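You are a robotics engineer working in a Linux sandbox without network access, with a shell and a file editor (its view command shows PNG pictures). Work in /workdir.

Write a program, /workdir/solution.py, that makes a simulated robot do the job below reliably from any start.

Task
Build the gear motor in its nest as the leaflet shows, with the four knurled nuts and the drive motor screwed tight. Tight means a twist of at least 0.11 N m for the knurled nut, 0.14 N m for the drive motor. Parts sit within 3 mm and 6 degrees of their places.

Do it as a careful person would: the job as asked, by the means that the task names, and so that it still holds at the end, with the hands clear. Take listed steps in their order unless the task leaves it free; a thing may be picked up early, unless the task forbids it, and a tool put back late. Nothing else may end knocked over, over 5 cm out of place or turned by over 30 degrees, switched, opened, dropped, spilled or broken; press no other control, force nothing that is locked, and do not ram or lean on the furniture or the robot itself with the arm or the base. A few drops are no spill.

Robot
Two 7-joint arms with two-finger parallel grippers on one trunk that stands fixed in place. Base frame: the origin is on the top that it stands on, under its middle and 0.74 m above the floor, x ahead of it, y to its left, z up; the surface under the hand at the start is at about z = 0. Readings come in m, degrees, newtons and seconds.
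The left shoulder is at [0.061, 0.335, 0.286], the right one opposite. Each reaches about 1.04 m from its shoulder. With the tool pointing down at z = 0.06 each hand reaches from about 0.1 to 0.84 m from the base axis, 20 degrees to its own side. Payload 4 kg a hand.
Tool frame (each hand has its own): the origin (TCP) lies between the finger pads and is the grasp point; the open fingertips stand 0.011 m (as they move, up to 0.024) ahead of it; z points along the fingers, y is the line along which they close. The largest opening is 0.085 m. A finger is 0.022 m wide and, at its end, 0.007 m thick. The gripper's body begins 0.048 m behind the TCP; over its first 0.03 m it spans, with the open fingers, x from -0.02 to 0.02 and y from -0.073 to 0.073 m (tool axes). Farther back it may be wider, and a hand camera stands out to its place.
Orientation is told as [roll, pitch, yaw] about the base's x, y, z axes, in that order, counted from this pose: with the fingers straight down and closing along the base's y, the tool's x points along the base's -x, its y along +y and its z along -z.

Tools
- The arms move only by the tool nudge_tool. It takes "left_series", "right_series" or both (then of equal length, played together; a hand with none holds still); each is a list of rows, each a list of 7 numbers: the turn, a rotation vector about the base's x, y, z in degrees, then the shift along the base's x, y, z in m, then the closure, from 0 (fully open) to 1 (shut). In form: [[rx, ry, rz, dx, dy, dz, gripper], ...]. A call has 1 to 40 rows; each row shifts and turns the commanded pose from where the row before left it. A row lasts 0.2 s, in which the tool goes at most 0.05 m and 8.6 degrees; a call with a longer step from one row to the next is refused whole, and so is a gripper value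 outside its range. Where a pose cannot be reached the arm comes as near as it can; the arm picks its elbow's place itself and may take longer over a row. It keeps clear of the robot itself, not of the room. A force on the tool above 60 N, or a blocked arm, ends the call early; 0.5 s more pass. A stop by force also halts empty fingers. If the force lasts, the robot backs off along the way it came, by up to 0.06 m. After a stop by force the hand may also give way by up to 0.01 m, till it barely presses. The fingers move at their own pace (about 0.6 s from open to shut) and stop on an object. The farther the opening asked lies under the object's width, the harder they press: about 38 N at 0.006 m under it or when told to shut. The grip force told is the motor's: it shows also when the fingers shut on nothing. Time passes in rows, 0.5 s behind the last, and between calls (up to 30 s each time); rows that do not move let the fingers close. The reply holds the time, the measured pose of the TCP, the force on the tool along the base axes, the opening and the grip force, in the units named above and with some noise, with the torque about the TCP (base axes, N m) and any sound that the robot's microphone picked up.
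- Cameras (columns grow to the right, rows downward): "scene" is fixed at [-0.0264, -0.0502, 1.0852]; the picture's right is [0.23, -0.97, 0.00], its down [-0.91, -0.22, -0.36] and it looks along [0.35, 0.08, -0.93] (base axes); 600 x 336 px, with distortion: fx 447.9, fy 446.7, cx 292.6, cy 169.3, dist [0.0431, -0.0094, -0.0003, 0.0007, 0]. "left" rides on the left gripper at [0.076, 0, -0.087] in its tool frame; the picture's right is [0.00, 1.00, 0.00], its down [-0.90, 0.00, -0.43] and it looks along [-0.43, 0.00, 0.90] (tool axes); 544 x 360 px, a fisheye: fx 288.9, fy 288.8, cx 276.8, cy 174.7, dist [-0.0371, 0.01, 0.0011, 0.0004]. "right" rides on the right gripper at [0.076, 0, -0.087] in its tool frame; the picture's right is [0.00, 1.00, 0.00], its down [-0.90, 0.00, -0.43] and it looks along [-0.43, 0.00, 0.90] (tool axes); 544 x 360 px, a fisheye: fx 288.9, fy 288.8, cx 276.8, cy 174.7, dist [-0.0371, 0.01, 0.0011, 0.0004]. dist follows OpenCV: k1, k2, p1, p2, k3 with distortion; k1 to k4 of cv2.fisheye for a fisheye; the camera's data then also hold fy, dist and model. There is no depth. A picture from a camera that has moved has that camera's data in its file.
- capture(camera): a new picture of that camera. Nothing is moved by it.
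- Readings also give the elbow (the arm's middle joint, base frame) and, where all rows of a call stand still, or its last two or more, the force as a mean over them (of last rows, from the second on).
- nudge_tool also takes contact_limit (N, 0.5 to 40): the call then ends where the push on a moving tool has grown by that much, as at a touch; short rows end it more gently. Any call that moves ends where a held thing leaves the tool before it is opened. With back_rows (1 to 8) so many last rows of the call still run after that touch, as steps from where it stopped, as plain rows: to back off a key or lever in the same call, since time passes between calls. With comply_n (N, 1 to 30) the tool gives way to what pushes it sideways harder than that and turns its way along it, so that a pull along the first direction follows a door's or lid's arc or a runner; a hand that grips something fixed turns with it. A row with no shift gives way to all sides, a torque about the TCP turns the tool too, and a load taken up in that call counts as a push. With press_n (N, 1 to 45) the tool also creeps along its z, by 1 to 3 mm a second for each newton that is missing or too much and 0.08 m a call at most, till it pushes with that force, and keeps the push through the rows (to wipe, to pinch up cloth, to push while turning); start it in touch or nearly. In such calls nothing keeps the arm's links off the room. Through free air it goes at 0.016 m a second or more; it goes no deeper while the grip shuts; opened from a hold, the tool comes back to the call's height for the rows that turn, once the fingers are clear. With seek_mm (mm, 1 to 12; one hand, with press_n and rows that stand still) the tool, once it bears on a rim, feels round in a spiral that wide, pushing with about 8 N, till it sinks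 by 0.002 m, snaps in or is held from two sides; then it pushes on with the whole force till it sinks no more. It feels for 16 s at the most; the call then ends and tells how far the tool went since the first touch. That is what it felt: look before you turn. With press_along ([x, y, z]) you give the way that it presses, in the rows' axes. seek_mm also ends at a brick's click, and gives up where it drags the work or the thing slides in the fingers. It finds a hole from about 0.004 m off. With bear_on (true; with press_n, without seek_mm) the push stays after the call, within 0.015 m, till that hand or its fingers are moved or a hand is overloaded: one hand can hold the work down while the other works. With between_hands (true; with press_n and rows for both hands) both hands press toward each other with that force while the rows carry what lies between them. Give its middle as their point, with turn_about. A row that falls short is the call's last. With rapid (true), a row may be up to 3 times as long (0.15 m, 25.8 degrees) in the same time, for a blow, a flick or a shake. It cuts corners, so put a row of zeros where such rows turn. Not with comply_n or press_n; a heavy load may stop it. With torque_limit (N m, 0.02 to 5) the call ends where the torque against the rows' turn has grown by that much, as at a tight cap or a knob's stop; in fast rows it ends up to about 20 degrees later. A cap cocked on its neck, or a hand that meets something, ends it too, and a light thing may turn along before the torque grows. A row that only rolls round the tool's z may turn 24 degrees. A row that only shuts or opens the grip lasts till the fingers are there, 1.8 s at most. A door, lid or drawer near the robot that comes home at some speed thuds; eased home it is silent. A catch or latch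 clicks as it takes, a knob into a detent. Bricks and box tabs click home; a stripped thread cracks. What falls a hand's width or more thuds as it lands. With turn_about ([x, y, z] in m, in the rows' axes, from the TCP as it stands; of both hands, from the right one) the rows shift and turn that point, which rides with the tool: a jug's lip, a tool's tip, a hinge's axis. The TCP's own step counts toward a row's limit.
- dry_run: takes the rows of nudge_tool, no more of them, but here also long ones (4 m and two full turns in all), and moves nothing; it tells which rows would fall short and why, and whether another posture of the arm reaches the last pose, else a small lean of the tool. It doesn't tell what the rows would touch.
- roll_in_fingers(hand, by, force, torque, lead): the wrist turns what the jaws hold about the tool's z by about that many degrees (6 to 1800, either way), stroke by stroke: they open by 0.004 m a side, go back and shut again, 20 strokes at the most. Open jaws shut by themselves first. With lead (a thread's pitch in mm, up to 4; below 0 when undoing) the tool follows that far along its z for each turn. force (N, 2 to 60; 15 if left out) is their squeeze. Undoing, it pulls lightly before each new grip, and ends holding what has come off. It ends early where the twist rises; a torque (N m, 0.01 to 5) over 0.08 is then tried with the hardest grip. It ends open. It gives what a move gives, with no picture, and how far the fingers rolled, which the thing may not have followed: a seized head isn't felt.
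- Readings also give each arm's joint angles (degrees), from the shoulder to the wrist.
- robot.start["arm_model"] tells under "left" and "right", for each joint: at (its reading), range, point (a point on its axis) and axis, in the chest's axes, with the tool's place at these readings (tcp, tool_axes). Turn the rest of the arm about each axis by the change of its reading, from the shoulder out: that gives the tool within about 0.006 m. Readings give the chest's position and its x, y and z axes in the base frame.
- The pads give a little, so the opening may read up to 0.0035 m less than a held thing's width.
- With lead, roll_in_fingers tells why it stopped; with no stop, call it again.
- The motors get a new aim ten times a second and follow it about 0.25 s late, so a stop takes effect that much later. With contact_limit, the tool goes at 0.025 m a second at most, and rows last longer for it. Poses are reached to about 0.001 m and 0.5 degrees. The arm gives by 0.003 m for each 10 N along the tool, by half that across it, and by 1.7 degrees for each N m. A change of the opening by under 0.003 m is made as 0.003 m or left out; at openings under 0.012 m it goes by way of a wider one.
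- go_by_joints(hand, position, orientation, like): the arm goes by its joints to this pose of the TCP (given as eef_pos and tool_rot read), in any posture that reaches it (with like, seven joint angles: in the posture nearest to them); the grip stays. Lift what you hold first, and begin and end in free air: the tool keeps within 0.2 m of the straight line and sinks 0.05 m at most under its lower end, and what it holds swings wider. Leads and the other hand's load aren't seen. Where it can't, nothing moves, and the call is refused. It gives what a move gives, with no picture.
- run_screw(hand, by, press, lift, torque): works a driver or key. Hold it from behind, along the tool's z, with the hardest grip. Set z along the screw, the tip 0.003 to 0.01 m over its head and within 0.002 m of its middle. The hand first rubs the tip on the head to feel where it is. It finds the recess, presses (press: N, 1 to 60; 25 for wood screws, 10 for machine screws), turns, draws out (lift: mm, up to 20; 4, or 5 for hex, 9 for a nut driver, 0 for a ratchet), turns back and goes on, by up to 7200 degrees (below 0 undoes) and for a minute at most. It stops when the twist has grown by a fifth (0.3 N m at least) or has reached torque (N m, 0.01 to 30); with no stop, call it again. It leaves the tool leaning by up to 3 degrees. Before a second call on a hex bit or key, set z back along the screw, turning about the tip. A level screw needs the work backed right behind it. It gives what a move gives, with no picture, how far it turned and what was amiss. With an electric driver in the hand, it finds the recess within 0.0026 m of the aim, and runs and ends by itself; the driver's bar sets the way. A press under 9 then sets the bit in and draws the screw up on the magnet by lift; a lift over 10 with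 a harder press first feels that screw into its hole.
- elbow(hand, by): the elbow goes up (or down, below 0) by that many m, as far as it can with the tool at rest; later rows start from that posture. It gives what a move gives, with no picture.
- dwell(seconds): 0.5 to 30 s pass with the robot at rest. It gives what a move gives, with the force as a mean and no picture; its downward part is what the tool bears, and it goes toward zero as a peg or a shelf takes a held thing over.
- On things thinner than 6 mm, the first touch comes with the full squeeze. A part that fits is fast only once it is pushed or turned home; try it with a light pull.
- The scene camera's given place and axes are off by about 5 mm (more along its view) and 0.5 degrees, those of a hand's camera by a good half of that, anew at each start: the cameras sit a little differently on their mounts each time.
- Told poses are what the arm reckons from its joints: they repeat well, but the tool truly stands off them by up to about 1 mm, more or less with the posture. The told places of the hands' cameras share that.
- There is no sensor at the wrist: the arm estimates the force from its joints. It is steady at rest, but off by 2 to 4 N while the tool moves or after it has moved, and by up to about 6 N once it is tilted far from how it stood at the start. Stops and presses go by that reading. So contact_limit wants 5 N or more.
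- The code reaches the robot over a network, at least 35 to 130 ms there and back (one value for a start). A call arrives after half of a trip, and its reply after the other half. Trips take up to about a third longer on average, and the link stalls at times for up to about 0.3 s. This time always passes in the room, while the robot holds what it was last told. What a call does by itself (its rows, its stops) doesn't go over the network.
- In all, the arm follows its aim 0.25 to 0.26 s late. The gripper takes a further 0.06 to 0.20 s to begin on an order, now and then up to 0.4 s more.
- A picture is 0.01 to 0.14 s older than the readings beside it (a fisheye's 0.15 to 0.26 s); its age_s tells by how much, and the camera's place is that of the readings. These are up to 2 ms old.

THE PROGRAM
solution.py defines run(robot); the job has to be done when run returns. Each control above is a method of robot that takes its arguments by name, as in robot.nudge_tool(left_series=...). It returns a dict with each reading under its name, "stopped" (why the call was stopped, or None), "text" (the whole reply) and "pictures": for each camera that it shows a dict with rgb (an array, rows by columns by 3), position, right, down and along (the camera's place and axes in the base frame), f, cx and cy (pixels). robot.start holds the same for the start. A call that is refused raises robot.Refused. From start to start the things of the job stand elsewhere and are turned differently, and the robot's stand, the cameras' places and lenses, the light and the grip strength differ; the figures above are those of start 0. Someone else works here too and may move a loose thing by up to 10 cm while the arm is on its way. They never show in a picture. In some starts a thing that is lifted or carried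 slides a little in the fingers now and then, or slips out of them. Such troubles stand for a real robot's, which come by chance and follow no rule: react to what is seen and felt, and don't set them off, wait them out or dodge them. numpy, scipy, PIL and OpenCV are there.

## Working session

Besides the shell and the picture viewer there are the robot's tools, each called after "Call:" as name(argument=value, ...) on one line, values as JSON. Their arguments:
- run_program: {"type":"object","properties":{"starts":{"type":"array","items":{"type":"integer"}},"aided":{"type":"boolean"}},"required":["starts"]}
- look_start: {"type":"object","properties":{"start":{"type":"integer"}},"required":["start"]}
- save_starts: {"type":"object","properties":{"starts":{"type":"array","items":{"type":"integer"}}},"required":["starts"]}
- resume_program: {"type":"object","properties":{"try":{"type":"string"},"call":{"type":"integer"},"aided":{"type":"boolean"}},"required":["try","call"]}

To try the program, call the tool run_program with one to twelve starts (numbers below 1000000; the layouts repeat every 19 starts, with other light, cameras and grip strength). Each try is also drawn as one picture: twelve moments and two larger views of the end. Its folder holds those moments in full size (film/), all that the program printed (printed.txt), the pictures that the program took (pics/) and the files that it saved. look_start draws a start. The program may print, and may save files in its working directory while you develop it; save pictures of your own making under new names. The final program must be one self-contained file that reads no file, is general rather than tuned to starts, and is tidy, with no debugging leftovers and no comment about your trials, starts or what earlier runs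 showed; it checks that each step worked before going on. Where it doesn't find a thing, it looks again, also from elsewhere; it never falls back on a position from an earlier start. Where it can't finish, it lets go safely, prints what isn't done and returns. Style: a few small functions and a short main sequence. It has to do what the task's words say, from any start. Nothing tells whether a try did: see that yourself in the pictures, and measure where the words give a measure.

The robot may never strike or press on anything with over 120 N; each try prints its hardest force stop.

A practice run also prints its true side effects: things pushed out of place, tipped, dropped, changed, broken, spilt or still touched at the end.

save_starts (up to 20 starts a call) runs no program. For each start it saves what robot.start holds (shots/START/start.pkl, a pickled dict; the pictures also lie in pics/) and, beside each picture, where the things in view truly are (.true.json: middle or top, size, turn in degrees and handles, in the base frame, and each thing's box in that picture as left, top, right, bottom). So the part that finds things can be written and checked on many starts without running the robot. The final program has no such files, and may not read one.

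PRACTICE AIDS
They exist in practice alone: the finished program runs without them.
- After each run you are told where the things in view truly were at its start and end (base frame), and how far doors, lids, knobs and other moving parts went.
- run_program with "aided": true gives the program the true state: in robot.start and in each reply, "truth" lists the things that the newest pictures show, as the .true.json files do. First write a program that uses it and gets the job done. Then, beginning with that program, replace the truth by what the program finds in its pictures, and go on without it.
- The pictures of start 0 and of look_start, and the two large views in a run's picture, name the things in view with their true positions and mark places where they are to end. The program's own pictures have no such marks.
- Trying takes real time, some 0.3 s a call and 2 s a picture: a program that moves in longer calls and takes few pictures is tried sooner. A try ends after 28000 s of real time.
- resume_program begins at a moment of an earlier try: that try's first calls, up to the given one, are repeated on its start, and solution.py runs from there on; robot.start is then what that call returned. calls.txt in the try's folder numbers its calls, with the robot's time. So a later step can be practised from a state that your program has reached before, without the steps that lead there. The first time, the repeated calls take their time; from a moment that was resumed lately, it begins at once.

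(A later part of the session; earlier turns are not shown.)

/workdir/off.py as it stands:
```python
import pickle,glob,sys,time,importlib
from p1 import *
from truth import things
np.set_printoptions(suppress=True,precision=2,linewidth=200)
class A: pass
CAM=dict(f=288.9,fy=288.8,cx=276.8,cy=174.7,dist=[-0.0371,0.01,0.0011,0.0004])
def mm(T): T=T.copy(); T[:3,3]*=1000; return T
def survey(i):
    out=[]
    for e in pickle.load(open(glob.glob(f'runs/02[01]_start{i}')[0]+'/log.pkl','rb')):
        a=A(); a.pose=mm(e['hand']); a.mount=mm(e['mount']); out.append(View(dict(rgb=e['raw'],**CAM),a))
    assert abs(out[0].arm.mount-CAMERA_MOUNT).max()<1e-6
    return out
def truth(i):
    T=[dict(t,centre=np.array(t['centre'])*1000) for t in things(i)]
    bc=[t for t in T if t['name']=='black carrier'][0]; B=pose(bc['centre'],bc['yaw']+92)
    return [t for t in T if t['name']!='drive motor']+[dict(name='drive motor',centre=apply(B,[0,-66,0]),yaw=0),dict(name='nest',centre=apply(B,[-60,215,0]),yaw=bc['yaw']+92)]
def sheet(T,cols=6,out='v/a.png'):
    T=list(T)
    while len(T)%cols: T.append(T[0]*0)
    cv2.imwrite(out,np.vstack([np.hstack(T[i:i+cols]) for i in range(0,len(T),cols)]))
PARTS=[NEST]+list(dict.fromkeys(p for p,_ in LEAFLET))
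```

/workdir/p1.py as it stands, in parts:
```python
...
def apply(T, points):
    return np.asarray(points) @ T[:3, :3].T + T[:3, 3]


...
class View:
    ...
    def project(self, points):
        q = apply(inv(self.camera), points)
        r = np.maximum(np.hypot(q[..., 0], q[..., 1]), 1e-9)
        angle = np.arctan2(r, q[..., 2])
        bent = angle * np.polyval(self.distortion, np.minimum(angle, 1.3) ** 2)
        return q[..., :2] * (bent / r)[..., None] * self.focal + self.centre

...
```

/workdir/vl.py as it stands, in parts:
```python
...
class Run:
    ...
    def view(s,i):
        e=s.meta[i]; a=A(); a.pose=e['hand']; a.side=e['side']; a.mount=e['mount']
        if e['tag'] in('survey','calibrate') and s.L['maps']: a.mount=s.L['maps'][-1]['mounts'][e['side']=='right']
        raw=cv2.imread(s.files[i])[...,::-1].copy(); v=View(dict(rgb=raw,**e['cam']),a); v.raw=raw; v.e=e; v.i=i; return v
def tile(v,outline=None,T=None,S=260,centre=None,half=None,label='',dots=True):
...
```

```bash
cd /workdir && for s in 7 4 3 5 8 13 14 17 18 1 6 10; do echo "== $s"; awk '/in place: output flange/{f=1} f{print} /in place: bronze bush/{exit}' runs/025_start$s/log.txt | grep -v "^ *look\|capture" | cut -c1-200 | head -40; done | head -300
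```

```text
== 7
in place: output flange
  280 == bronze bush real 305
  289   plan [254. 240.  18.] y-0.0 right tw34 t-0 direct room 4.0 m96 
  297    fit sight v41 q1.00 d [0.1  0.04 0.  ] y-0.0 z18.0
  300    fit sight v42 q0.95 d [ 0.11 -0.22 -0.3 ] y-0.0 z17.7
  308   picked w22.1 f 22.7 [ -0.2    0.   -19.16] y-0.0
  311    held v43 q0.74 [-0.02 -0.04 -0.92]
  311    TRUE held [ 0.55  0.9  -9.64] top -0.6 tilt 0
  326    lower insert left 1.80 [0.5 0.1 3.1] [0.  0.6]
  340    touch 13.24
  352    STOP ['add', 'leave', 'take_again', 'grasp', 'call'] stopped in row 1 (right hand): the held thing left the tool; the commanded pose is now the measured one
  352    TROUBLE ['leave', 'take_again', 'grasp'] it is not in the fingers
bronze bush: it is not in the fingers; trying again
  440 survey 18
  440   plan [400. 194.  18.] y-0.0 right tw3 t-0 direct room 10.0 m97 
  457    fit sight v62 q0.29 d [0.62 0.25 0.  ] y-0.0 z18.0
  460    fit sight v63 q0.22 d [ 1.23 -1.52 -0.89] y-0.0 z17.1
  460    TROUBLE ['search', 'sight'] what lies there does not look like it
  460   plan [312. 174.  18.] y-0.0 right tw12 t-0 direct room 10.0 m134 
  463    fit sight v64 q0.38 d [0.78 0.39 0.  ] y-0.0 z18.0
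  466    fit sight v65 q0.30 d [ 0.01 -0.04 -0.54] y-0.0 z17.5
  466    TROUBLE ['search', 'sight'] what lies there does not look like it
  466    strays []
  466    TROUBLE ['search'] it was not found
bronze bush: it was not found; trying again
  554 survey 18
  554   plan [400. 194.  18.] y-0.0 right tw3 t-0 direct room 10.0 m97 
  572    fit sight v84 q0.40 d [0.42 0.25 0.  ] y-0.0 z18.0
  574    fit sight v85 q0.21 d [ 1.23 -1.52 -1.04] y-0.0 z17.0
  574    TROUBLE ['search', 'sight'] what lies there does not look like it
  574   plan [312. 174.  18.] y-0.0 right tw12 t-0 direct room 10.0 m134 
  578    fit sight v86 q0.29 d [-0.13  0.52  0.  ] y-0.0 z18.0
  580    fit sight v87 q0.28 d [-0.08 -0.04 -1.09] y-0.0 z16.9
  580    TROUBLE ['search', 'sight'] what lies there does not look like it
  580    strays []
  580    TROUBLE ['search'] it was not found
bronze bush: it was not found; trying again
  670 survey 18
  670   plan [400. 192.  18.] y-0.0 right tw3 t-0 direct room 10.0 m99 
  686    fit sight v106 q0.31 d [ 0.55 -0.37  0.  ] y-0.0 z18.0
== 4
in place: output flange
  300 == bronze bush real 306
  305   plan [208. 176.  18.] y-0.0 right tw-74 t-0 direct room 6.0 m76 
  315    fit sight v42 q1.00 d [0.27 0.67 0.  ] y-0.0 z18.0
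  318    fit sight v43 q0.94 d [-0.19  0.   -0.67] y-0.0 z17.3
  325   picked w22.0 f 22.4 [  0.22   0.   -19.34] y-0.0
  330    held v44 q0.71 [-0.02 -0.02 -0.78]
  330    TRUE held [-1.17 -0.15 -9.56] top -0.6 tilt 0
  340    lower insert left 5.10 [-0.5  1.2  0.8] [-0.1 -0.1]
  344    STOP ['add', 'insert', 'call'] stopped in row 3 (right hand): it sank and bears again, or is held from two sides; the commanded pose is now the measured one
  359    touch 10.83
  369    TROUBLE ['leave', 'take_again', 'grasp'] it is not in the fingers
bronze bush: it is not in the fingers; trying again
  468 survey 19
  468   plan [218. 404.  18.] y-0.0 right tw30 t15 RESTAGE room 10.0 m45 
  486    fit sight v64 q0.40 d [-0.1  -0.99  0.  ] y-0.0 z18.0
  489    fit sight v65 q0.28 d [-0.12  0.14 -0.89] y-0.0 z17.1
  489    TROUBLE ['search', 'sight'] what lies there does not look like it
  489   plan [ 618. -568.   18.] y-0.0 right tw-69 t35 RESTAGE room -33.252412339928426 m19 
  502    TROUBLE ['search', 'sight'] it is not where it was seen
  502    strays []
  502    TROUBLE ['search'] it was not found
bronze bush: it was not found; trying again
  594 survey 18
  594   plan [218. 404.  18.] y-0.0 right tw30 t15 RESTAGE room 10.0 m45 
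  612    fit sight v85 q0.38 d [-0.5  -0.64  0.  ] y-0.0 z18.0
  615    fit sight v86 q0.25 d [ 0.3   0.41 -0.74] y-0.0 z17.3
  615    TROUBLE ['search', 'sight'] what lies there does not look like it
  615   plan [258.  18.  18.] y-0.0 right tw-45 t-0 direct room 10.0 m141 
  620    fit sight v87 q0.31 d [ 0.86 -0.    0.  ] y-0.0 z18.0
  623    fit sight v88 q0.28 d [-0.84 -1.55 -0.87] y-0.0 z17.1
  623    TROUBLE ['search', 'sight'] what lies there does not look like it
  623    strays [[ 737.08 -119.08]]
  630    STOP ['add', 'search', 'examine', 'go', 'call'] stopped in row 27 (right hand): the force on the tool passed its limit at 90 N (the readings are from after the stop); the commanded pose is no
  630    TROUBLE ['search', 'examine', 'go'] the right hand did not get where it was sent
  630    TROUBLE ['search'] it was not found
bronze bush: it was not found; trying again
  720 survey 18
  720   plan [258.  18.  18.] y-0.0 right tw-45 t-0 direct room 10.0 m141 
  734    fit sight v107 q0.29 d [-0.48  1.01  0.  ] y-0.0 z18.0
== 3
in place: output flange
  305 == bronze bush real 321
  305   plan [518. 224.  18.] y-0.0 right tw120 t-25 RESTAGE room 4.0 m84 
  314    fit sight v40 q1.00 d [-0.28 -0.15  0.  ] y-0.0 z18.0
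  316    fit sight v41 q0.94 d [-0.07  0.1   0.14] y-0.0 z18.1
  324   picked w21.6 f 32.2 [ -1.59   0.   -17.27] y-0.0 t25.0
  338    lower set_down left 5.98 [-2.   1.9  5.1] [0.4 1.2]
  350   set down [360. 400.  18.] y105.0
  350   plan [360. 400.  18.] y105.0 left tw2 t-0 direct room 10.0 m74 
  355    fit sight v42 q1.00 d [0.01 0.25 0.  ] y-0.0 z18.0
  358    fit sight v43 q0.51 d [ 0.    0.15 -1.15] y-0.0 z16.8
  358    TROUBLE ['pick', 'sight'] what lies there does not look like it
bronze bush: what lies there does not look like it; trying again
  431 survey 15
  447   plan [416. 474.  18.] y-0.0 left tw68 t-0 direct room 8.0 m98 
  451    fit sight v59 q0.98 d [0.11 0.27 0.  ] y-0.0 z18.0
  454    fit sight v60 q0.86 d [-0.09 -0.34 -0.63] y-0.0 z17.4
  454   plan [415.02 472.93  18.  ] y-0.0 left tw-67 t-0 direct room 10.0 m147 
  460    fit sight v61 q0.98 d [-0.03  0.39  0.  ] y-0.0 z18.0
  463    fit sight v62 q0.91 d [-0.21  0.15 -0.87] y-0.0 z17.1
  472   picked w22.1 f 32.7 [  0.05   0.   -19.05] y0.0
  478    held v63 q0.61 [ 0.02  0.02 -0.52]
  478    TRUE held [ 0.05 -0.4  -9.05] top -0.0 tilt 1
  494    lower insert left 3.40 [2.4 2.2 3.1] [ 1.3 -0.3]
  512    press 14 1.5 [ 3.41 -0.37 45.85] y-179.0 [ 1.5 -0.6  8.9] ['the left tool went since the first touch: [0.0017, -0.0001, -0.0039]']
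  526    press 20 None [-0.29 -0.37 48.35] y179.7 [-2.9  1.4 19.7] []
  528    press 32 None [-0.09 -0.37 45.55] y179.7 [-6.3  1.3 31. ] []
  529    touch -0.16
  548    fit seen_home v67 q0.83 d [ 0.98 -0.44 -0.6 ] y-0.0 z53.6
  548    seen True body [ 1.12 -0.24  0.  ] y-0.4 spin 0.0
in place: bronze bush
== 5
in place: output flange
  303 == bronze bush real 320
  303   plan [328. 114.  18.] y-0.0 right tw1 t-0 direct room 10.0 m153 
  309    fit sight v42 q0.98 d [-0.17 -0.39  0.  ] y-0.0 z18.0
  312    fit sight v43 q0.88 d [-0.05 -0.19  1.15] y-0.0 z19.2
  320   picked w21.3 f 25.1 [  0.25  -0.   -18.22] y-0.0
  324    held v44 q0.82 [0.03 0.02 1.24]
  324    TRUE held [ 0.15 -0.95 -9.58] top -0.6 tilt 0
  336    lower insert left 4.70 [ 1.7 -1.5  1.9] [-0.5 -0.1]
  353    press 14 1.5 [-0.7   0.03 45.02] y-89.8 [2.3 0.3 6.1] ['the right tool went since the first touch: [-0.0007, -0.0004, -0.005]']
  372    press 20 None [ 0.5   0.93 51.92] y-90.2 [-4.4 -4.1 20. ] []
  375    press 32 None [ 0.9   0.63 49.62] y-90.2 [-5.3 -6.1 31.2] []
  377    press 45 None [ 1.2   0.43 45.32] y-90.1 [-7.1 -9.6 45.6] []
  378    touch -0.39
  397    fit seen_home v48 q0.72 d [ 0.3  -0.26  0.39] y0.0 z55.1
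  397    seen True body [ 0.68 -0.08  0.  ] y-0.1 spin 0.0
in place: bronze bush
== 8
in place: output flange
  337 == bronze bush real 334
  345   plan [ 410. -252.   18.] y-0.0 right tw-58 t-0 direct room 10.0 m76 
  351    fit sight v43 q1.00 d [-0.04  0.43  0.  ] y-0.0 z18.0
  353    fit sight v44 q0.99 d [-0.15  0.22  0.08] y-0.0 z18.1
  364   picked w21.8 f 25.3 [ -0.32   0.   -18.56] y0.0
  368    held v45 q0.68 [-0.   -0.04  0.69]
  368    TRUE held [ 0.17 -0.35 -9.05] top -0.0 tilt 1
  376    lower insert left 3.70 [ 0.5 -1.5  5.5] [0.8 0.1]
  393    press 14 1.5 [-0.41 -0.69 40.26] y90.4 t0.7 [ 4.1 -1.1  7.5] ['the right tool went since the first touch: [-0.0002, -0.0002, -0.0096]']
  408    press 20 None [ 0.9   0.   51.56] y90.0 [-7.1 -4.4 20.9] []
  410    press 32 None [ 1.09 -0.4  45.36] y89.9 [-6.7 -7.3 32.2] []
  412    touch -0.36
  430    fit seen_home v49 q0.85 d [ 1.   -0.66 -0.25] y0.0 z53.8
  430    seen True body [ 0.63 -0.71  0.  ] y0.2 spin 0.0
in place: bronze bush
== 13
in place: output flange
  308 == bronze bush real 320
  308   plan [470. 156.  18.] y-0.0 right tw-5 t-0 direct room 10.0 m86 
  314    fit sight v43 q0.94 d [0.21 0.02 0.  ] y-0.0 z18.0
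  316    fit sight v44 q0.78 d [-0.17 -0.02  0.36] y-0.0 z18.4
  333   picked w22.1 f 40.4 [ -0.03   0.   -18.64] y0.0
  337    held v45 q0.76 [-0.   -0.01 -0.15]
  337    TRUE held [ 0.23 -0.4  -9.86] top 0.1 tilt 0
  344    lower insert left 5.50 [1.3 0.  0.4] [0.5 0.5]
  361    press 14 1.5 [ 0.53  1.64 45.94] y-90.3 [1.5 2.2 7.5] ['the right tool went since the first touch: [0.0003, 0.002, -0.0059]']
  374    press 20 None [ 1.55 -1.25 49.74] y-90.1 t-0.6 [-3.2 -6.1 19.6] []
  377    press 32 None [ 1.04 -0.96 45.54] y-90.0 [-4.6 -8.3 33.7] []
  378    touch -0.18
  397    fit seen_home v49 q0.87 d [ 0.66  1.58 -0.61] y0.0 z53.7
  397    seen True body [0.83 1.03 0.  ] y-0.2 spin 0.0
in place: bronze bush
== 14
in place: output flange
  288 == bronze bush real 296
  288   plan [298.  12.  18.] y-0.0 left tw-37 t-0 direct room 6.0 m162 
  293    fit sight v41 q1.00 d [-0.22  0.34  0.  ] y-0.0 z18.0
  296    fit sight v42 q0.84 d [-0.04  0.2   0.13] y-0.0 z18.1
  305   picked w22.0 f 40.8 [  0.04   0.   -18.45] y-0.0
  310    held v43 q0.66 [ 0.01 -0.01  0.01]
  310    TRUE held [ 0.12 -0.4  -9.15] top -0.1 tilt 1
  316    lower insert left 0.40 [-0.5 -1.7  1.1] [-0.6  0.1]
  330    touch 0.04
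  350    fit seen_home v47 q0.84 d [-0.38 -0.09 -0.27] y0.0 z54.0
  350    seen True body [-0.39 -0.06  0.  ] y-0.4 spin 0.0
in place: bronze bush
== 17
in place: output flange
  288 == bronze bush real 308
  288   plan [132. 414.  18.] y-0.0 left tw-13 t-35 RESTAGE room 2.0 m46 
  298    fit sight v41 q0.96 d [ 0.11 -0.09  0.  ] y-0.0 z18.0
  301    fit sight v42 q0.98 d [ 0.15 -0.01  0.23] y-0.0 z18.2
  316   picked w22.1 f 25.1 [ -0.37   0.   -17.37] y-0.0 t35.0
  327    lower set_down left 6.36 [2.7 0.9 1. ] [0.2 0.2]
  333   set down [360. 260.  18.] y165.0
  333   plan [360. 260.  18.] y165.0 left tw-2 t-0 direct room 10.0 m74 
  339    fit sight v43 q0.98 d [ 0.58 -0.03  0.  ] y-0.0 z18.0
  342    fit sight v44 q0.77 d [ 0.34 -0.01 -0.59] y-0.0 z17.4
  348   picked w22.1 f 25.3 [  0.36  -0.   -18.54] y-0.0
  353    held v45 q0.63 [-0.01 -0.01 -0.62]
  353    TRUE held [-0.76 -0.1  -8.66] top 0.3 tilt 0
  361    lower insert left 4.60 [ 0.6 -1.2 -0.3] [-0.1 -0.2]
  372    STOP ['add', 'insert', 'call'] stopped in row 3 (left hand): it sank and bears again, or is held from two sides; the commanded pose is now the measured one
  390    press 20 None [ 0.12 -1.03 52.54] y179.7 [-2.6  1.6 19.6] []
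  392    press 32 None [ 0.32 -0.93 45.64] y179.7 [-5.3  0.8 29.7] []
  393    touch -0.07
  412    fit seen_home v49 q0.85 d [-0.03  0.68 -0.34] y-0.0 z53.9
  412    seen True body [0.27 0.34 0.  ] y-0.3 spin 0.0
in place: bronze bush
== 18
in place: output flange
  292 == bronze bush real 305
  292   plan [202. 314.  18.] y-0.0 right tw42 t-0 direct room 4.0 m34 
  299    fit sight v41 q1.00 d [ 0.33 -0.16  0.  ] y-0.0 z18.0
  302    fit sight v42 q0.50 d [ 0.1  -0.17 -1.26] y-0.0 z16.7
  302    TROUBLE ['pick', 'sight'] what lies there does not look like it
bronze bush: what lies there does not look like it; trying again
  395 survey 18
  412   plan [246. 390.  18.] y-0.0 left tw-2 t-15 RESTAGE room 4.0 m42 
  415    fit sight v61 q1.00 d [0.08 0.11 0.  ] y-0.0 z18.0
  418    fit sight v62 q0.90 d [-0.21  0.16  0.03] y-0.0 z18.0
  418   plan [244.87 390.26  18.  ] y-0.0 left tw-19 t-25 RESTAGE room 10.0 m80 
  422    fit sight v63 q1.00 d [ 0.14 -0.23  0.  ] y-0.0 z18.0
  424    fit sight v64 q0.92 d [0.13 0.13 0.31] y-0.0 z18.3
  431   picked w21.7 f 24.2 [ -1.42   0.   -17.83] y-0.0 t25.0
  440    lower set_down left 6.54 [-1.  -0.6  0.8] [ 0.1 -0.1]
  448   set down [420. 240.  18.] y-135.0
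  448   plan [420. 240.  18.] y-135.0 left tw-1 t-0 direct room 10.0 m136 
  454    fit sight v65 q1.00 d [ 0.27 -0.28  0.  ] y-0.0 z18.0
  457    fit sight v66 q0.88 d [-0.03 -0.22 -0.27] y-0.0 z17.7
  466   picked w22.0 f 28.1 [  0.36   0.   -18.86] y0.0
  470    held v67 q0.66 [ 0.03 -0.   -0.63]
  470    TRUE held [-0.56  0.35 -9.84] top 0.2 tilt 1
  485    lower insert left 5.20 [-1.1 -0.8  2.5] [ 0.1 -0.1]
  502    press 14 1.5 [ 0.99  0.21 44.66] y-176.4 [-1.3 -2.1  8.2] ['the left tool went since the first touch: [0.0003, 0.0005, -0.0071]']
  516    press 20 None [-0.11 -0.39 52.36] y179.7 [-4.6  0.5 22. ] []
  518    press 32 None [-0.21 -0.59 51.96] y179.7 [-6.1  1.9 31.2] []
  521    press 45 None [-0.21 -0.49 45.36] y179.6 [-9.2  4.  45.4] []
  522    touch -0.36
  541    fit seen_home v71 q0.86 d [-0.17 -0.88 -0.48] y-0.0 z54.0
  541    seen True body [ 0.09 -0.88  0.  ] y-0.1 spin 0.0
in place: bronze bush
== 1
in place: output flange
  329 == bronze bush real 352
  329   plan [436. 238.  18.] y-0.0 left tw-16 t-0 direct room 8.0 m152 
  334    fit sight v41 q0.98 d [-0.33  0.28  0.  ] y-0.0 z18.0
  337    fit sight v42 q0.72 d [-0.09  0.27  0.56] y-0.0 z18.6
  346   picked w22.0 f 32.2 [ -0.1    0.   -18.95] y0.0
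  350    held v43 q0.53 [ 0.01  0.01 -0.15]
  350    TRUE held [  0.49   0.65 -10.15] top -1.1 tilt 0
  356    lower insert left 3.70 [-1.2 -0.9  3.9] [ 0.1 -0.1]
  373    press 14 1.5 [-1.86  1.4  45.35] y178.2 t0.7 [ 0.2 -4.3  5.3] ['the left tool went since the first touch: [-0.0014, 0.0011, -0.005]']
  388    press 20 None [-0.06  0.19 51.65] y179.7 [-2.4  1.4 20.9] []
  390    press 32 None [ 0.64 -0.41 45.25] y179.7 [-4.4  2.7 32.6] []
  392    touch -0.46
  410    fit seen_home v47 q0.72 d [-0.08  0.32 -0.35] y-0.0 z54.2
  410    seen True body [-0.39  0.52  0.  ] y-0.3 spin 0.0
in place: bronze bush
== 6
in place: output flange
  316 == bronze bush real 339
  322   plan [200. 412.  18.] y-0.0 left tw-0 t-25 RESTAGE room 2.0 m61 
  327    fit sight v43 q1.00 d [ 0.11 -0.43  0.  ] y-0.0 z18.0
  330    fit sight v44 q0.95 d [-0.49 -0.02 -0.66] y-0.0 z17.3
  338   picked w20.8 f 27.9 [ -1.39   0.   -17.92] y0.0 t25.0
  352    lower set_down left 6.38 [ 0.8 -0.4  2.5] [-0.8  0.1]
  364   set down [ 260. -100.   18.] y90.0
  364   plan [ 260. -100.   18.] y90.0 right tw-4 t-0 direct room 10.0 m71 
  371    fit sight v45 q1.00 d [ 0.09 -0.49  0.  ] y-0.0 z18.0
  374    fit sight v46 q0.94 d [-0.17  0.16 -0.07] y-0.0 z17.9
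  383   picked w21.6 f 34.8 [ -0.18   0.   -18.74] y-0.0
  388    held v47 q0.76 [ 0.01 -0.01  0.26]
  388    TRUE held [ 0.58  0.25 -9.66] top 0.3 tilt 1
  397    lower insert left 3.90 [-1.5  0.6 10.1] [0.4 0.8]
  413    press 14 1.5 [ 0.68  0.01 46.34] y-90.0 [-0.5  1.8  7.1] ['the right tool went since the first touch: [0.0003, -0.0008, -0.004]']
  430    press 20 None [-0.02  0.41 51.54] y-90.1 [-3.8 -2.5 19.4] []
  432    press 32 None [-0.02  0.61 45.14] y-90.2 [-4.8 -7.6 32.7] []
  434    touch -0.57
  453    fit seen_home v51 q0.85 d [ 0.79 -0.68 -0.27] y-0.0 z54.3
  453    seen True body [ 0.81 -0.25  0.  ] y-0.0 spin 0.0
in place: bronze bush
== 10
in place: output flange
  316 == bronze bush real 331
  316   plan [160.  74.  18.] y-0.0 left tw-21 t-0 direct room 4.0 m41 
  322    fit sight v42 q1.00 d [ 0.45 -0.18  0.  ] y-0.0 z18.0
  325    fit sight v43 q0.93 d [ 0.2   0.29 -1.5 ] y-0.0 z16.5
  338   picked w21.3 f 25.3 [ -0.19   0.   -18.92] y-0.0
  342    held v44 q0.55 [-0.02  0.04 -0.84]
  342    TRUE held [-0.31 -0.25 -9.48] top -0.5 tilt 0
  358    lower insert left 5.10 [ 0.9  0.4 -0.6] [0.2 0.4]
  375    press 14 1.5 [-0.63  3.76 45.62] y88.9 [4.2 2.  6.6] ['the left tool went since the first touch: [-0.0004, 0.0037, -0.0059]']
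  392    press 20 None [-0.43 -1.74 45.42] y89.9 [-2.7  3.4 18.8] []
  394    touch -0.30
  413    fit seen_home v48 q0.90 d [-0.03 -0.66 -0.42] y-0.0 z54.0
  413    seen True body [-0.07 -0.72  0.  ] y0.1 spin 0.0
in place: bronze bush
```

```bash
cd /workdir && ls runs/025_start7 runs/025_start7/film | head -40; grep -n "" runs/025_start7/calls.txt | awk -F'[ :]+' '$0 ~ /t=|./' | sed -n 1,3p; grep -c "" runs/025_start7/calls.txt; cat vl.py; cat t_tr.py
```

```text
runs/025_start7:
calls.txt
film
film.png
log.pkl
log.txt
pics
printed.txt
solution.py

runs/025_start7/film:
00_0s.png
01_29s.png
02_70s.png
03_96s.png
04_130s.png
05_188s.png
06_240s.png
07_339s.png
08_424s.png
09_531s.png
10_746s.png
11_819s.png
1:1 1.3 s nudge_tool
2:2 9.4 s go_by_joints
3:3 10.4 s nudge_tool
517
from off import *
class Run:
    def __init__(s,name):
        s.dir=glob.glob(f'runs/{name}')[0]; s.L=pickle.load(open(s.dir+'/log.pkl','rb'))
        s.files=[f for f in sorted(glob.glob(s.dir+'/pics/*.png'),key=lambda f:int(f.split('/')[-1].split('_')[0])) if not f.split('/')[-1].startswith('000_')]
        s.fits=s.L['fits']; s.meta=s.L['views']
        if len(s.files)!=len(s.meta): print('count mismatch',len(s.files),len(s.meta))
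    def view(s,i):
        e=s.meta[i]; a=A(); a.pose=e['hand']; a.side=e['side']; a.mount=e['mount']
        if e['tag'] in('survey','calibrate') and s.L['maps']: a.mount=s.L['maps'][-1]['mounts'][e['side']=='right']
        raw=cv2.imread(s.files[i])[...,::-1].copy(); v=View(dict(rgb=raw,**e['cam']),a); v.raw=raw; v.e=e; v.i=i; return v
def tile(v,outline=None,T=None,S=260,centre=None,half=None,label='',dots=True):
    uv=[]; m=np.array([274,185]); s=100
    if outline is not None:
        uv=v.project(moved(outline,T)[:,:3]); m=uv.mean(0); s=max(np.ptp(uv,axis=0))*0.5+16
    if centre is not None: m=v.project(np.array(centre))
    if half: s=half
    k=S/2/s; M=np.array([[k,0,S/2-k*m[0]],[0,k,S/2-k*m[1]]])
    im=cv2.warpAffine(v.raw[:,:,::-1],M,(S,S),flags=cv2.INTER_CUBIC); im=(255*(im/255.)**0.75).astype(np.uint8)
    if dots:
        for u in uv: cv2.circle(im,tuple(int(round(c*8)) for c in M@[*u,1]),6,(255,0,255),-1,cv2.LINE_AA,3)
    cv2.putText(im,label,(2,12),0,0.42,(0,255,255),1)
    return im
def fit_tiles(r,f,S=260,last=False): return [tile(r.view(i),f['outline'],f['T'],S,label=f"{r.dir[10:]} v{i} {f['tag']} q{f['q']:.2f}") for i in (f['views'][-1:] if last else f['views'])]
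from vl import *
r=Run(sys.argv[1]); N=r.L['maps'][-1]['nests'][0]
for i in eval(sys.argv[2]):
    e=r.meta[i]; print(i,e['tag'],e['step'],'t%.0f'%e['t'],e['side'])
    for t in e['truth'] or []:
        c=apply(inv(N),np.array(t['centre'])*1000)
        if norm(c[:2])<40: print('    ',t['name'][:14].ljust(14),c,'z',np.array(t['foot_top_z'])*1000-N[2,3],'yaw',t.get('yaw'),'tilt',t['tilt'])
```

```bash
cd /workdir && for d in runs/023_start* runs/024_start*; do echo "== $d"; awk '/== bronze bush/{f=1} f{print} /in place: bronze bush/{exit}' $d/log.txt | grep "picked\|lower insert\|press\|touch\|STOP" | cut -c1-130 | tail -8; done | head -200
```

```text
== runs/023_start0
  284   picked w21.6 f 36.6 [ -0.33   0.   -18.65] y-0.0
  303    lower insert left 4.10 [-1.7 -0.7  2. ] [0.4 0.3]
  320    press 14 1.5 [-0.37 -0.11 43.55] y-87.1 [-1.3 -0.3  9.1] ['the right tool went since the first touch: [-0.0005, -0.0003, 
  331    lower press_home left 2.94 [-1.1  0.5  1.8] [0.2 0.1]
  334    press 20 None [ 0.63  0.59 45.35] y-90.0 [-2.5 -3.2 18.8] []
== runs/023_start1
  310   picked w21.7 f 31.6 [ -0.05   0.   -19.25] y-0.0
  321    lower insert left 3.80 [ 0.4  0.7 -0.5] [0.4 0.2]
  334    STOP ['add', 'insert', 'call'] stopped in row 3 (left hand): it sank and bears again, or is held from two sides; the comm
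  345    lower press_home left 7.54 [ 1.5  0.9 -1.2] [ 0.5 -0.1]
  348    press 20 None [ 0.96 -0.45 51.95] y-180.0 [-2.2  2.9 19.9] []
  350    press 32 None [ 0.96 -0.45 45.75] y179.9 [-4.1  3.3 30.3] []
== runs/023_start10
  298   picked w21.5 f 31.9 [  0.05   0.   -18.62] y0.0
  314    lower insert left 4.50 [ 1.4 -0.9 -0.3] [0.4 0.2]
  331    press 14 1.5 [-0.36  3.4  46.52] y91.3 [-0.6  2.1  5.1] ['the left tool went since the first touch: [0.0, 0.0034, -0.0044
  356    lower press_home left 6.80 [ 0.8 -0.3 -0.8] [ 0.2 -0.2]
  358    press 20 None [ 0.44 -0.8  46.72] y90.5 [-1.6  2.3 17.9] []
  360    press 32 None [ 0.64 -0.8  45.42] y90.5 [-4.1  5.6 31.1] []
== runs/023_start11
  304   picked w21.6 f 37.2 [  0.06   0.   -19.23] y0.0
  316    lower insert left 2.70 [1.2 1.8 1.9] [0.3 0. ]
  333    press 14 1.5 [-0.03 -0.46 44.64] y-179.2 [-0.7  1.6  9.9] ['the left tool went since the first touch: [0.0001, -0.0004, -
  348    lower press_home left 5.22 [0.6 0.2 0.6] [0.2 0. ]
  350    press 20 None [-0.13 -0.06 45.64] y179.8 [-0.9  4.3 18.6] []
== runs/023_start2
== runs/023_start3
  328   picked w21.6 f 32.3 [ -1.46   0.   -17.55] y-0.0 t25.0
  367   picked w21.6 f 28.5 [  0.23   0.   -18.75] y0.0
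  386    lower insert left 4.30 [-0.8 -0.2  2.8] [-0.4  0.2]
  404    STOP ['add', 'insert', 'call'] stopped in row 3 (left hand): it sank and bears again, or is held from two sides; the comm
  413    lower press_home left 0.64 [1.4 1.3 4.5] [-0.5  0.5]
== runs/023_start4
  307   picked w22.0 f 22.5 [ -0.29   0.   -19.04] y0.0
  318    lower insert left 5.20 [ 0.6 -0.3 -0.9] [ 0.5 -0.6]
  322    STOP ['add', 'insert', 'call'] stopped in row 3 (right hand): it sank and bears again, or is held from two sides; the com
  331    lower press_home left 3.03 [ 0.7 -0.9  4.9] [0.8 0.3]
  333    press 20 None [ 0.42  1.58 45.14] y-90.1 [-1.9 -0.6 20.4] []
== runs/023_start5
  294   picked w21.3 f 24.6 [  0.     0.   -18.82] y-0.0
  311    lower insert left 5.00 [-0.7 -0.3  1.7] [0.3 0.3]
  328    press 14 1.5 [ 0.54  0.06 47.42] y-88.9 [ 0.5 -2.   8.3] ['the right tool went since the first touch: [0.0001, -0.0004, -
  338    lower press_home left 9.01 [ 0.7 -0.7  0.7] [0.3 0.9]
  340    press 20 None [ 0.33  0.86 52.72] y-89.6 [-3.4 -4.7 19.3] []
  343    press 32 None [ 0.03  1.06 50.02] y-89.5 [-3.9 -6.7 32.4] []
  345    press 45 None [ 0.13  0.76 45.42] y-89.5 [ -5.7 -10.5  44.5] []
== runs/023_start6
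  329   picked w21.6 f 30.5 [ -1.41   0.   -17.82] y-0.0 t25.0
  376   picked w21.1 f 30.7 [ -0.06   0.   -19.32] y-0.0
  388    lower insert left 4.60 [ 0.3 -0.6  1.3] [ 0.4 -0.2]
  406    STOP ['add', 'insert', 'call'] stopped in row 3 (left hand): it sank and bears again, or is held from two sides; the comm
  417    lower press_home left 3.41 [ 0.2 -0.3  0.8] [0.3 0.4]
  420    press 20 None [ 0.27 -0.44 47.02] y90.1 [-2.9  2.8 20. ] []
  422    press 32 None [ 0.57 -0.33 45.52] y90.0 [-5.2  4.1 33.7] []
== runs/023_start7
  291   picked w21.6 f 22.5 [  0.11   0.   -18.86] y0.0
  304    lower insert left 3.90 [-0.7 -0.8  1. ] [0.  1.1]
  315    STOP ['add', 'insert', 'call'] stopped in row 3 (right hand): it sank and bears again, or is held from two sides; the com
  325    lower press_home left 4.94 [-0.5  0.2  0.6] [0.6 0.5]
  328    press 20 None [ 0.6   0.44 48.36] y-90.7 [-3.  -4.4 20.8] []
  330    press 32 None [ 0.7   0.84 45.36] y-90.8 [-5.3 -7.6 31.9] []
== runs/023_start8
  316   picked w22.1 f 25.4 [ -0.19   0.   -18.86] y-0.0
  326    lower insert left 5.20 [ 1.5 -0.6  0.6] [0.2 0.5]
  332    STOP ['add', 'insert', 'call'] stopped in row 3 (right hand): it sank and bears again, or is held from two sides; the com
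  346    lower press_home left 5.54 [ 0.4 -1.4 -2.1] [0.5 0.1]
  348    press 20 None [ 0.06 -0.95 49.26] y90.0 [-4.  -6.3 19.4] []
  350    press 32 None [ 0.16 -1.15 45.46] y90.0 [-7.2 -7.9 33. ] []
== runs/023_start9
  281   picked w21.7 f 32.4 [ -2.38   0.   -18.16] y-0.0 t15.0
  319   picked w21.7 f 32.6 [  0.05   0.   -18.95] y-0.0
  334    lower insert left 3.00 [-0.1  1.   5.5] [-0.1 -0.2]
  344    STOP ['add', 'insert', 'call'] stopped in row 3 (left hand): it sank and bears again, or is held from two sides; the comm
  355    lower press_home left 1.74 [-0.3  0.3  4.6] [-0.3  0.7]
== runs/024_start10
  290   picked w21.3 f 32.4 [  0.22   0.   -18.42] y-0.0
  306    lower insert left 3.40 [ 0.9 -1.5  5.5] [ 0.2 -0.4]
  318    STOP ['add', 'insert', 'call'] stopped in row 3 (left hand): it sank and bears again, or is held from two sides; the comm
  329    lower press_home left 2.20 [-0.2  0.3  4.7] [-0.2  0. ]
  331    press 20 None [-0.05 -0.18 45.22] y90.2 [-2.6  3.1 21. ] []
== runs/024_start12
  324   picked w21.6 f 33.6 [ -0.13  -0.   -18.54] y-0.0
  338    lower insert left 3.60 [ 0.4 -1.9  5.2] [0.2 0.8]
  349    STOP ['add', 'insert', 'call'] stopped in row 3 (right hand): it sank and bears again, or is held from two sides; the com
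  360    lower press_home left 0.63 [ 1.5 -0.8 -0.9] [-0.2  0.2]
== runs/024_start13
  306   picked w22.1 f 40.9 [  0.21   0.   -19.04] y0.0
  319    lower insert left 5.20 [ 0.3 -0.3 -1.6] [0.3 0.2]
  336    press 14 1.5 [ 0.57 -0.17 47.34] y-90.0 [-1.  -0.5  6.4] ['the right tool went since the first touch: [0.0002, -0.0001, -
  347    lower press_home left 7.42 [-0.7 -0.4 -1. ] [0.8 0.6]
  350    press 20 None [ 0.57  0.13 51.84] y-89.7 [-4.4 -5.  20.3] []
  352    press 32 None [ 0.37  0.63 45.54] y-89.6 [-5.9 -5.1 31.3] []
== runs/024_start14
  293   picked w22.0 f 40.7 [ -0.16   0.   -18.35] y-0.0
  317    lower insert left 3.10 [ 0.  -0.7  0.6] [ 0.3 -0.1]
  334    press 14 1.5 [-0.19  0.41 43.15] y-179.1 [ 1.2 -3.6  8.9] ['the left tool went since the first touch: [-0.0009, 0.001, -0
  345    lower press_home left 3.64 [ 0.5 -1.3  1.8] [-0.1  0.4]
  347    press 20 None [ 0.61 -0.39 45.25] y179.8 [-3.   0.8 20.8] []
== runs/024_start15
  285   picked w21.6 f 24.6 [  2.64   0.   -17.88] y0.0 t-15.0
  327   picked w21.6 f 24.4 [  0.23   0.   -18.45] y0.0
  343    lower insert left 3.70 [0.2 0.2 6. ] [0.4 0.3]
  352    STOP ['add', 'insert', 'call'] stopped in row 3 (right hand): it sank and bears again, or is held from two sides; the com
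  367    lower press_home left 4.04 [-1.6 -0.1  2. ] [ 0.5 -0.1]
  369    press 20 None [ 0.19 -0.91 47.15] y-89.5 [-4.3 -5.7 20. ] []
  371    press 32 None [ 0.69 -0.41 45.35] y-89.6 [-5.6 -8.9 31.5] []
== runs/024_start16
  274   picked w20.8 f 18.7 [  0.19   0.   -19.02] y-0.0
  288    lower insert left 5.00 [-0.5 -0.1  0.8] [0.4 0.2]
  298    STOP ['add', 'insert', 'call'] stopped in row 3 (left hand): it sank and bears again, or is held from two sides; the comm
  309    lower press_home left 11.80 [-2.1 -0.6  0.2] [ 0.  -0.2]
  348   picked w20.8 f 18.3 [  0.18   0.   -18.42] y-0.0
== runs/024_start17
  284   picked w20.9 f 24.8 [ -0.2    0.   -17.24] y0.0 t35.0
  315   picked w20.9 f 24.8 [  0.17  -0.   -19.24] y-0.0
  331    lower insert left 4.80 [ 0.6 -0.9 -0.3] [-0.2 -0.1]
  337    STOP ['add', 'insert', 'call'] stopped in row 3 (left hand): it sank and bears again, or is held from two sides; the comm
  347    lower press_home left 2.53 [ 0.8 -0.3  1.1] [0.  0.5]
  350    press 20 None [ 0.46 -0.3  46.04] y-180.0 [-1.4  3.5 21.1] []
== runs/024_start2
  312   picked w21.2 f 25.6 [  1.49  -0.   -17.56] y-0.0 t-25.0
  348   picked w21.2 f 29.3 [ -0.21   0.   -18.75] y0.0
  357    lower insert left -0.30 [-1.2 -0.9  0.5] [ 0.1 -0.1]
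  369    lower press_home left 5.44 [-0.1 -0.7  0.8] [-0.4 -0.3]
  371    press 20 None [-0.09 -0.39 45.65] y179.9 [-4.5  2.4 21.9] []
== runs/024_start3
  406   picked w21.6 f 28.6 [ -2.74   0.   -17.61] y-0.0 t15.0
  445   picked w21.3 f 28.5 [  0.1   -0.   -18.75] y0.0
  455    lower insert left 5.30 [-1.6  2.1  2.8] [ 0.4 -0.3]
  472    press 14 1.5 [-1.91 -0.31 43.85] y179.4 [ 1.   2.6 10.4] ['the left tool went since the first touch: [-0.0021, -0.0001, -
  488    lower press_home left 6.04 [-0.4  2.1  3.7] [ 0.5 -0.2]
  490    press 20 None [ 0.89 -0.2  49.35] y179.9 [-1.4  3.1 21.1] []
  492    press 32 None [ 0.99 -0.6  45.35] y179.8 [-3.6  3.3 31.5] []
== runs/024_start5
  295   picked w21.3 f 24.5 [ -0.24  -0.   -18.42] y-0.0
  308    lower insert left 5.00 [ 1.3 -0.1  0.7] [0.4 0.4]
  326    press 14 1.5 [-0.05 -2.42 43.12] y-91.2 [-1.3 -2.1  7.8] ['the right tool went since the first touch: [-0.0004, -0.0018, 
  340    lower press_home left 8.51 [ 0.1  0.5 -0.3] [0.9 0.5]
  342    press 20 None [ 0.63  0.19 52.72] y-90.1 [-2.4 -3.2 20. ] []
  344    press 32 None [ 0.93  0.49 49.22] y-90.1 [-3.5 -7.1 30.4] []
  346    press 45 None [ 1.03  0.49 45.62] y-90.1 [ -6.3 -11.2  45.3] []
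== runs/024_start7
  289   picked w21.6 f 23.4 [ -0.13   0.   -18.56] y-0.0
  301    lower insert left 4.90 [-2.2 -1.5  1.3] [0.5 0.2]
  307    STOP ['add', 'insert', 'call'] stopped in row 3 (right hand): it sank and bears again, or is held from two sides; the com
  316    lower press_home left 0.84 [1.6 0.8 0.6] [ 0.  -0.1]
== runs/024_start8
  323   picked w22.1 f 25.6 [  0.24   0.   -18.56] y-0.0
  339    lower insert left 5.10 [-1.2 -1.5 -0.3] [0.1 0.6]
  344    STOP ['add', 'insert', 'call'] stopped in row 3 (right hand): it sank and bears again, or is held from two sides; the com
  354    lower press_home left 7.64 [ 0.1  1.1 -1.3] [0.5 0.6]
  356    press 20 None [ 0.77 -3.35 49.46] y90.2 [-0.6 -4.2 20.3] []
  358    press 32 None [ 1.17 -3.65 45.46] y90.2 [-2.7 -7.6 32.3] []
```

```bash
cd /workdir && python t_tr.py 025_start7 "[43,44,45,46,47,48,49,50,62]" | grep -i "bush\|^[0-9]"; python t_tr.py 025_start4 "[44,45,46,47,48,49,50,51,52,53,54,55,56,64]" | grep -i "bush\|^[0-9]"; grep -n "seek\|dwell" runs/025_start7/calls.txt | head -3; sed -n '/ 30[0-9]\.[0-9] s/,/ 360\.[0-9] s/p' runs/025_start7/calls.txt | head -60 | tr '\n' ';'
```

```text
43 sits_true bronze bush t311 right
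     bronze bush    [-0.15  0.   90.83] z [81.83 99.83] yaw 173.0 tilt 0
44 survey bronze bush t363 left
     bronze bush    [-0.16  3.   20.83] z [ 4.83 36.83] yaw 173.0 tilt 43
45 survey bronze bush t366 left
     bronze bush    [-0.16  3.   20.83] z [ 4.83 36.83] yaw 173.0 tilt 43
46 survey bronze bush t371 left
     bronze bush    [-0.16  3.   20.83] z [ 4.83 36.83] yaw 173.0 tilt 43
47 survey bronze bush t374 left
     bronze bush    [-0.16  3.   20.83] z [ 4.83 36.83] yaw 173.0 tilt 43
48 survey bronze bush t378 left
     bronze bush    [-0.16  3.   20.83] z [ 4.83 36.83] yaw 173.0 tilt 43
49 survey bronze bush t382 left
     bronze bush    [-0.16  3.   20.83] z [ 4.83 36.83] yaw 173.0 tilt 43
50 survey bronze bush t385 left
     bronze bush    [-0.16  3.   20.83] z [ 4.83 36.83] yaw 173.0 tilt 43
62 sight bronze bush t457 right
     bronze bush    [-0.16  3.   20.83] z [ 4.83 36.83] yaw 173.0 tilt 43
44 sits_true bronze bush t330 right
     bronze bush    [ 0.22  0.56 90.84] z [81.84 99.84] yaw 69.0 tilt 0
45 survey bronze bush t383 left
     bronze bush    [ 1.23 -1.44 19.84] z [ 6.84 33.84] yaw 70.0 tilt 21
46 survey bronze bush t386 left
     bronze bush    [ 1.23 -1.44 19.84] z [ 6.84 33.84] yaw 70.0 tilt 21
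47 survey bronze bush t391 left
     bronze bush    [ 1.23 -1.44 19.84] z [ 6.84 33.84] yaw 70.0 tilt 21
48 survey bronze bush t395 left
     bronze bush    [ 1.23 -1.44 19.84] z [ 6.84 33.84] yaw 70.0 tilt 21
49 survey bronze bush t398 left
     bronze bush    [ 1.23 -1.44 19.84] z [ 6.84 33.84] yaw 70.0 tilt 21
50 survey bronze bush t403 left
     bronze bush    [ 1.23 -1.44 19.84] z [ 6.84 33.84] yaw 70.0 tilt 21
51 survey bronze bush t406 left
     bronze bush    [ 1.23 -1.44 19.84] z [ 6.84 33.84] yaw 70.0 tilt 21
52 survey bronze bush t410 left
     bronze bush    [ 1.23 -1.44 19.84] z [ 6.84 33.84] yaw 70.0 tilt 21
53 survey bronze bush t414 left
     bronze bush    [ 1.23 -1.44 19.84] z [ 6.84 33.84] yaw 70.0 tilt 21
54 survey bronze bush t428 right
     bronze bush    [ 1.23 -1.44 19.84] z [ 6.84 33.84] yaw 70.0 tilt 21
55 survey bronze bush t431 right
     bronze bush    [ 1.23 -1.44 19.84] z [ 6.84 33.84] yaw 70.0 tilt 21
56 survey bronze bush t436 right
     bronze bush    [ 1.23 -1.44 19.84] z [ 6.84 33.84] yaw 70.0 tilt 21
64 sight bronze bush t486 right
     bronze bush    [ 1.23 -1.44 19.84] z [ 6.84 33.84] yaw 70.0 tilt 21
6:6 21.2 s dwell
9:9 24.4 s dwell
12:12 29.3 s dwell
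179 300.2 s dwell;180 300.2 s capture;181 301.6 s nudge_tool;182 302.4 s nudge_tool;183 303.7 s nudge_tool;184 304.7 s nudge_tool;185 305.9 s nudge_tool;186 307.5 s nudge_tool;187 310.1 s nudge_tool;188 311.2 s dwell;189 311.2 s capture;190 312.2 s nudge_tool;191 313.2 s nudge_tool;192 316.4 s nudge_tool;193 317.3 s nudge_tool;194 318.3 s nudge_tool;195 319.2 s nudge_tool;196 320.2 s nudge_tool;197 321.2 s nudge_tool;198 322.1 s nudge_tool;199 323.1 s nudge_tool;200 324.7 s nudge_tool;201 325.8 s nudge_tool;202 326.8 s nudge_tool;203 328.0 s nudge_tool;204 329.1 s nudge_tool;205 330.3 s nudge_tool;206 331.3 s nudge_tool;207 332.2 s nudge_tool;208 333.2 s nudge_tool;209 334.2 s nudge_tool;210 335.1 s nudge_tool;211 337.7 s nudge_tool;212 339.0 s nudge_tool;213 340.4 s nudge_tool;214 341.9 s nudge_tool;215 343.1 s nudge_tool;216 344.1 s nudge_tool;217 344.9 s nudge_tool;218 347.4 s nudge_tool;219 348.4 s nudge_tool;220 349.3 s nudge_tool;221 350.5 s nudge_tool;222 351.6 s nudge_tool;223 353.8 s nudge_tool;224 357.0 s go_by_joints;225 357.7 s go_by_joints;226 358.5 s go_by_joints;227 361.9 s nudge_tool;228 362.9 s dwell;229 363.0 s capture;230 364.9 s nudge_tool;231 366.0 s dwell;232 366.1 s capture;233 369.8 s nudge_tool;234 370.8 s dwell;235 370.9 s capture;236 373.3 s nudge_tool;237 374.4 s dwell;238 374.4 s capture;
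```

```bash
cd /workdir && cat > t_b.py <<'E'
from vl import *
tiles=[]
for name in sys.argv[1:]:
    r=Run(name); N=r.L['maps'][-1]['nests'][0]; c=apply(N,(0,0,25))
    vs=[(i,e) for i,e in enumerate(r.meta) if e['tag']=='survey' and e['step']]
    vs=sorted(vs,key=lambda ie:norm((ie[1]['hand']@ie[1]['mount'])[:3,3]-c))
    seen=[]
    for i,e in vs:
        v=r.view(i); p=v.project(c)
        if 40<p[0]<500 and 30<p[1]<210 and all(norm(e['hand'][:3,3]-s)>20 for s in seen):
            seen.append(e['hand'][:3,3]); tiles.append(tile(v,centre=c,half=32,S=300,label=f'{name} v{i}'))
        if len(seen)==4: break
    while len(tiles)%4: tiles.append(tiles[-1]*0)
cv2.imwrite('v/a.png',np.vstack([np.hstack(tiles[i:i+4]) for i in range(0,len(tiles),4)]))
E
python t_b.py 025_start7 025_start4
```

```text
(no output)
```

View /workdir/v/a.png

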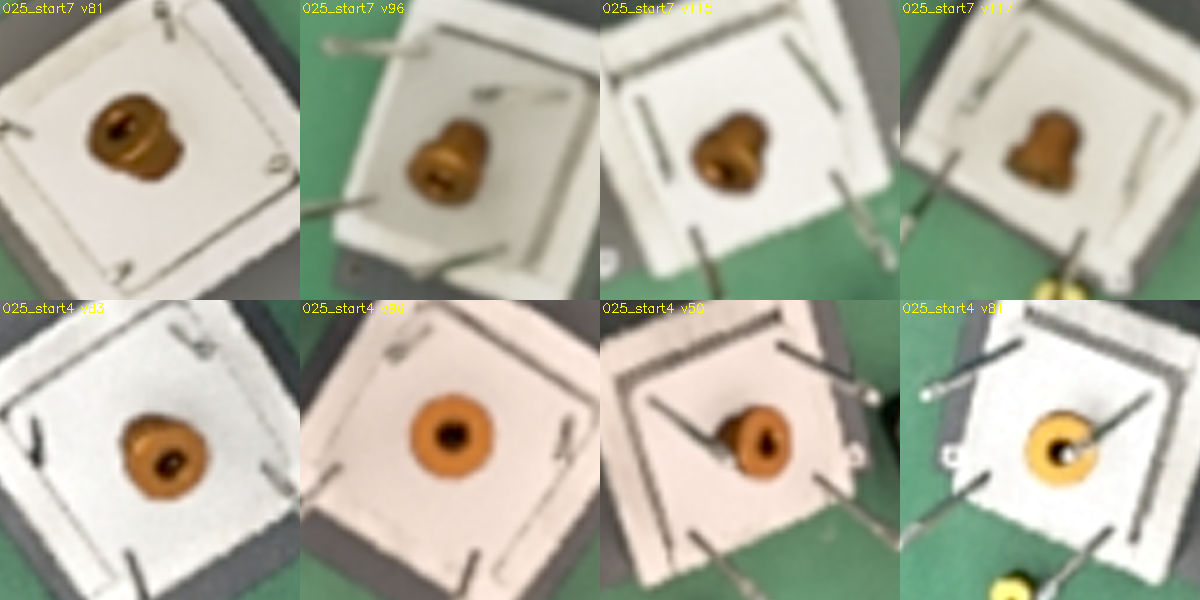

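```bash
cd /workdir && grep -B3 -A1 "left the tool" runs/025_start{3,18,10}/log.txt | cut -c6-210; cat t_mv.py; python t_mv.py 025 2>&1 | tail -30
```

```text
025_start3/log.txt-  838    fit sight v96 q1.00 d [-0.41 -0.1   0.  ] y-0.2 z23.0
025_start3/log.txt-  841    fit sight v97 q1.00 d [0.04 0.14 0.1 ] y0.1 z23.1
025_start3/log.txt-  852   picked w56.0 f 36.7 [-0.05  0.   -3.75] y-180.0
025_start3/log.txt:  854    STOP ['add', 'insert', 'go', 'call'] stopped in row 6 (left hand): the held thing left the tool; the commanded pose is now the measured one
025_start3/log.txt-  854    TROUBLE ['insert', 'go'] the left hand did not get where it was sent

025_start18/log.txt-  791    fit sight v96 q1.00 d [ 0.03 -0.42  0.  ] y-0.1 z23.0
025_start18/log.txt-  794    fit sight v97 q0.99 d [-0.08 -0.21  0.7 ] y-0.1 z23.7
025_start18/log.txt-  802   picked w56.1 f 32.5 [-0.03 -0.   -3.96] y0.0
025_start18/log.txt:  804    STOP ['add', 'insert', 'go', 'call'] stopped in row 9 (left hand): the held thing left the tool; the commanded pose is now the measured one
025_start18/log.txt-  804    SOUND heard: thud

025_start10/log.txt-  460    fit sight v54 q0.89 d [0.22 0.05 0.82] y-0.0 z44.3
025_start10/log.txt-  460    pins 90.5 [89.5, 90.5]
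025_start10/log.txt-  475   picked w38.0 f 31.7 [  0.16   0.   -15.92] y-180.0
025_start10/log.txt:  477    STOP ['add', 'insert', 'go', 'call'] stopped in row 8 (left hand): the held thing left the tool; the commanded pose is now the measured one
025_start10/log.txt-  477    SOUND heard: thud

025_start10/log.txt-  597    fit sight v76 q0.86 d [-0.05 -0.59  0.28] y0.0 z43.8
025_start10/log.txt-  597    pins 76.0 [75.75, 76.0]
025_start10/log.txt-  604   picked w38.0 f 31.9 [ -0.22   0.   -16.82] y90.0
025_start10/log.txt:  606    STOP ['add', 'insert', 'go', 'call'] stopped in row 12 (right hand): the held thing left the tool; the commanded pose is now the measured one
025_start10/log.txt-  606    SOUND heard: thud
from vl import *
import sys
for d in sorted(glob.glob(f'runs/{sys.argv[1]}_start*')):
    r=Run(d[5:]); known={}
    for i,e in enumerate(r.meta):
        for t in e['truth'] or []:
            c=np.array(t['centre'])*1000; K=known.setdefault(t['name'],[])
            if not any(norm(c-k)<2.5 for k in K):
                K.append(c)
                if i>19 and c[2]<40 and e['step']!=t['name']: print(d[14:],'v',i,'t%.0f'%e['t'],e['step'],'| new',t['name'],c,t['tilt'])
print(e['truth'][0])
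1 v 26 t156 None | new knurled nut [240.   9.   7.] 0
3 v 25 t150 None | new knurled nut [167. -31.   7.] 0
4 v 45 t383 bronze bush | new knurled nut [ 301. -232.    7.] 0
7 v 42 t300 bronze bush | new knurled nut [ 280. -298.    7.] 0
8 v 35 t218 output flange | new knurled nut [527.  10.   7.] 0
{'name': 'output flange', 'centre': [0.45, -0.01, 0.068], 'size': [0.056, 0.056, 0.071], 'yaw': 90.0, 'tilt': 0, 'foot_top_z': [0.032, 0.103]}
```

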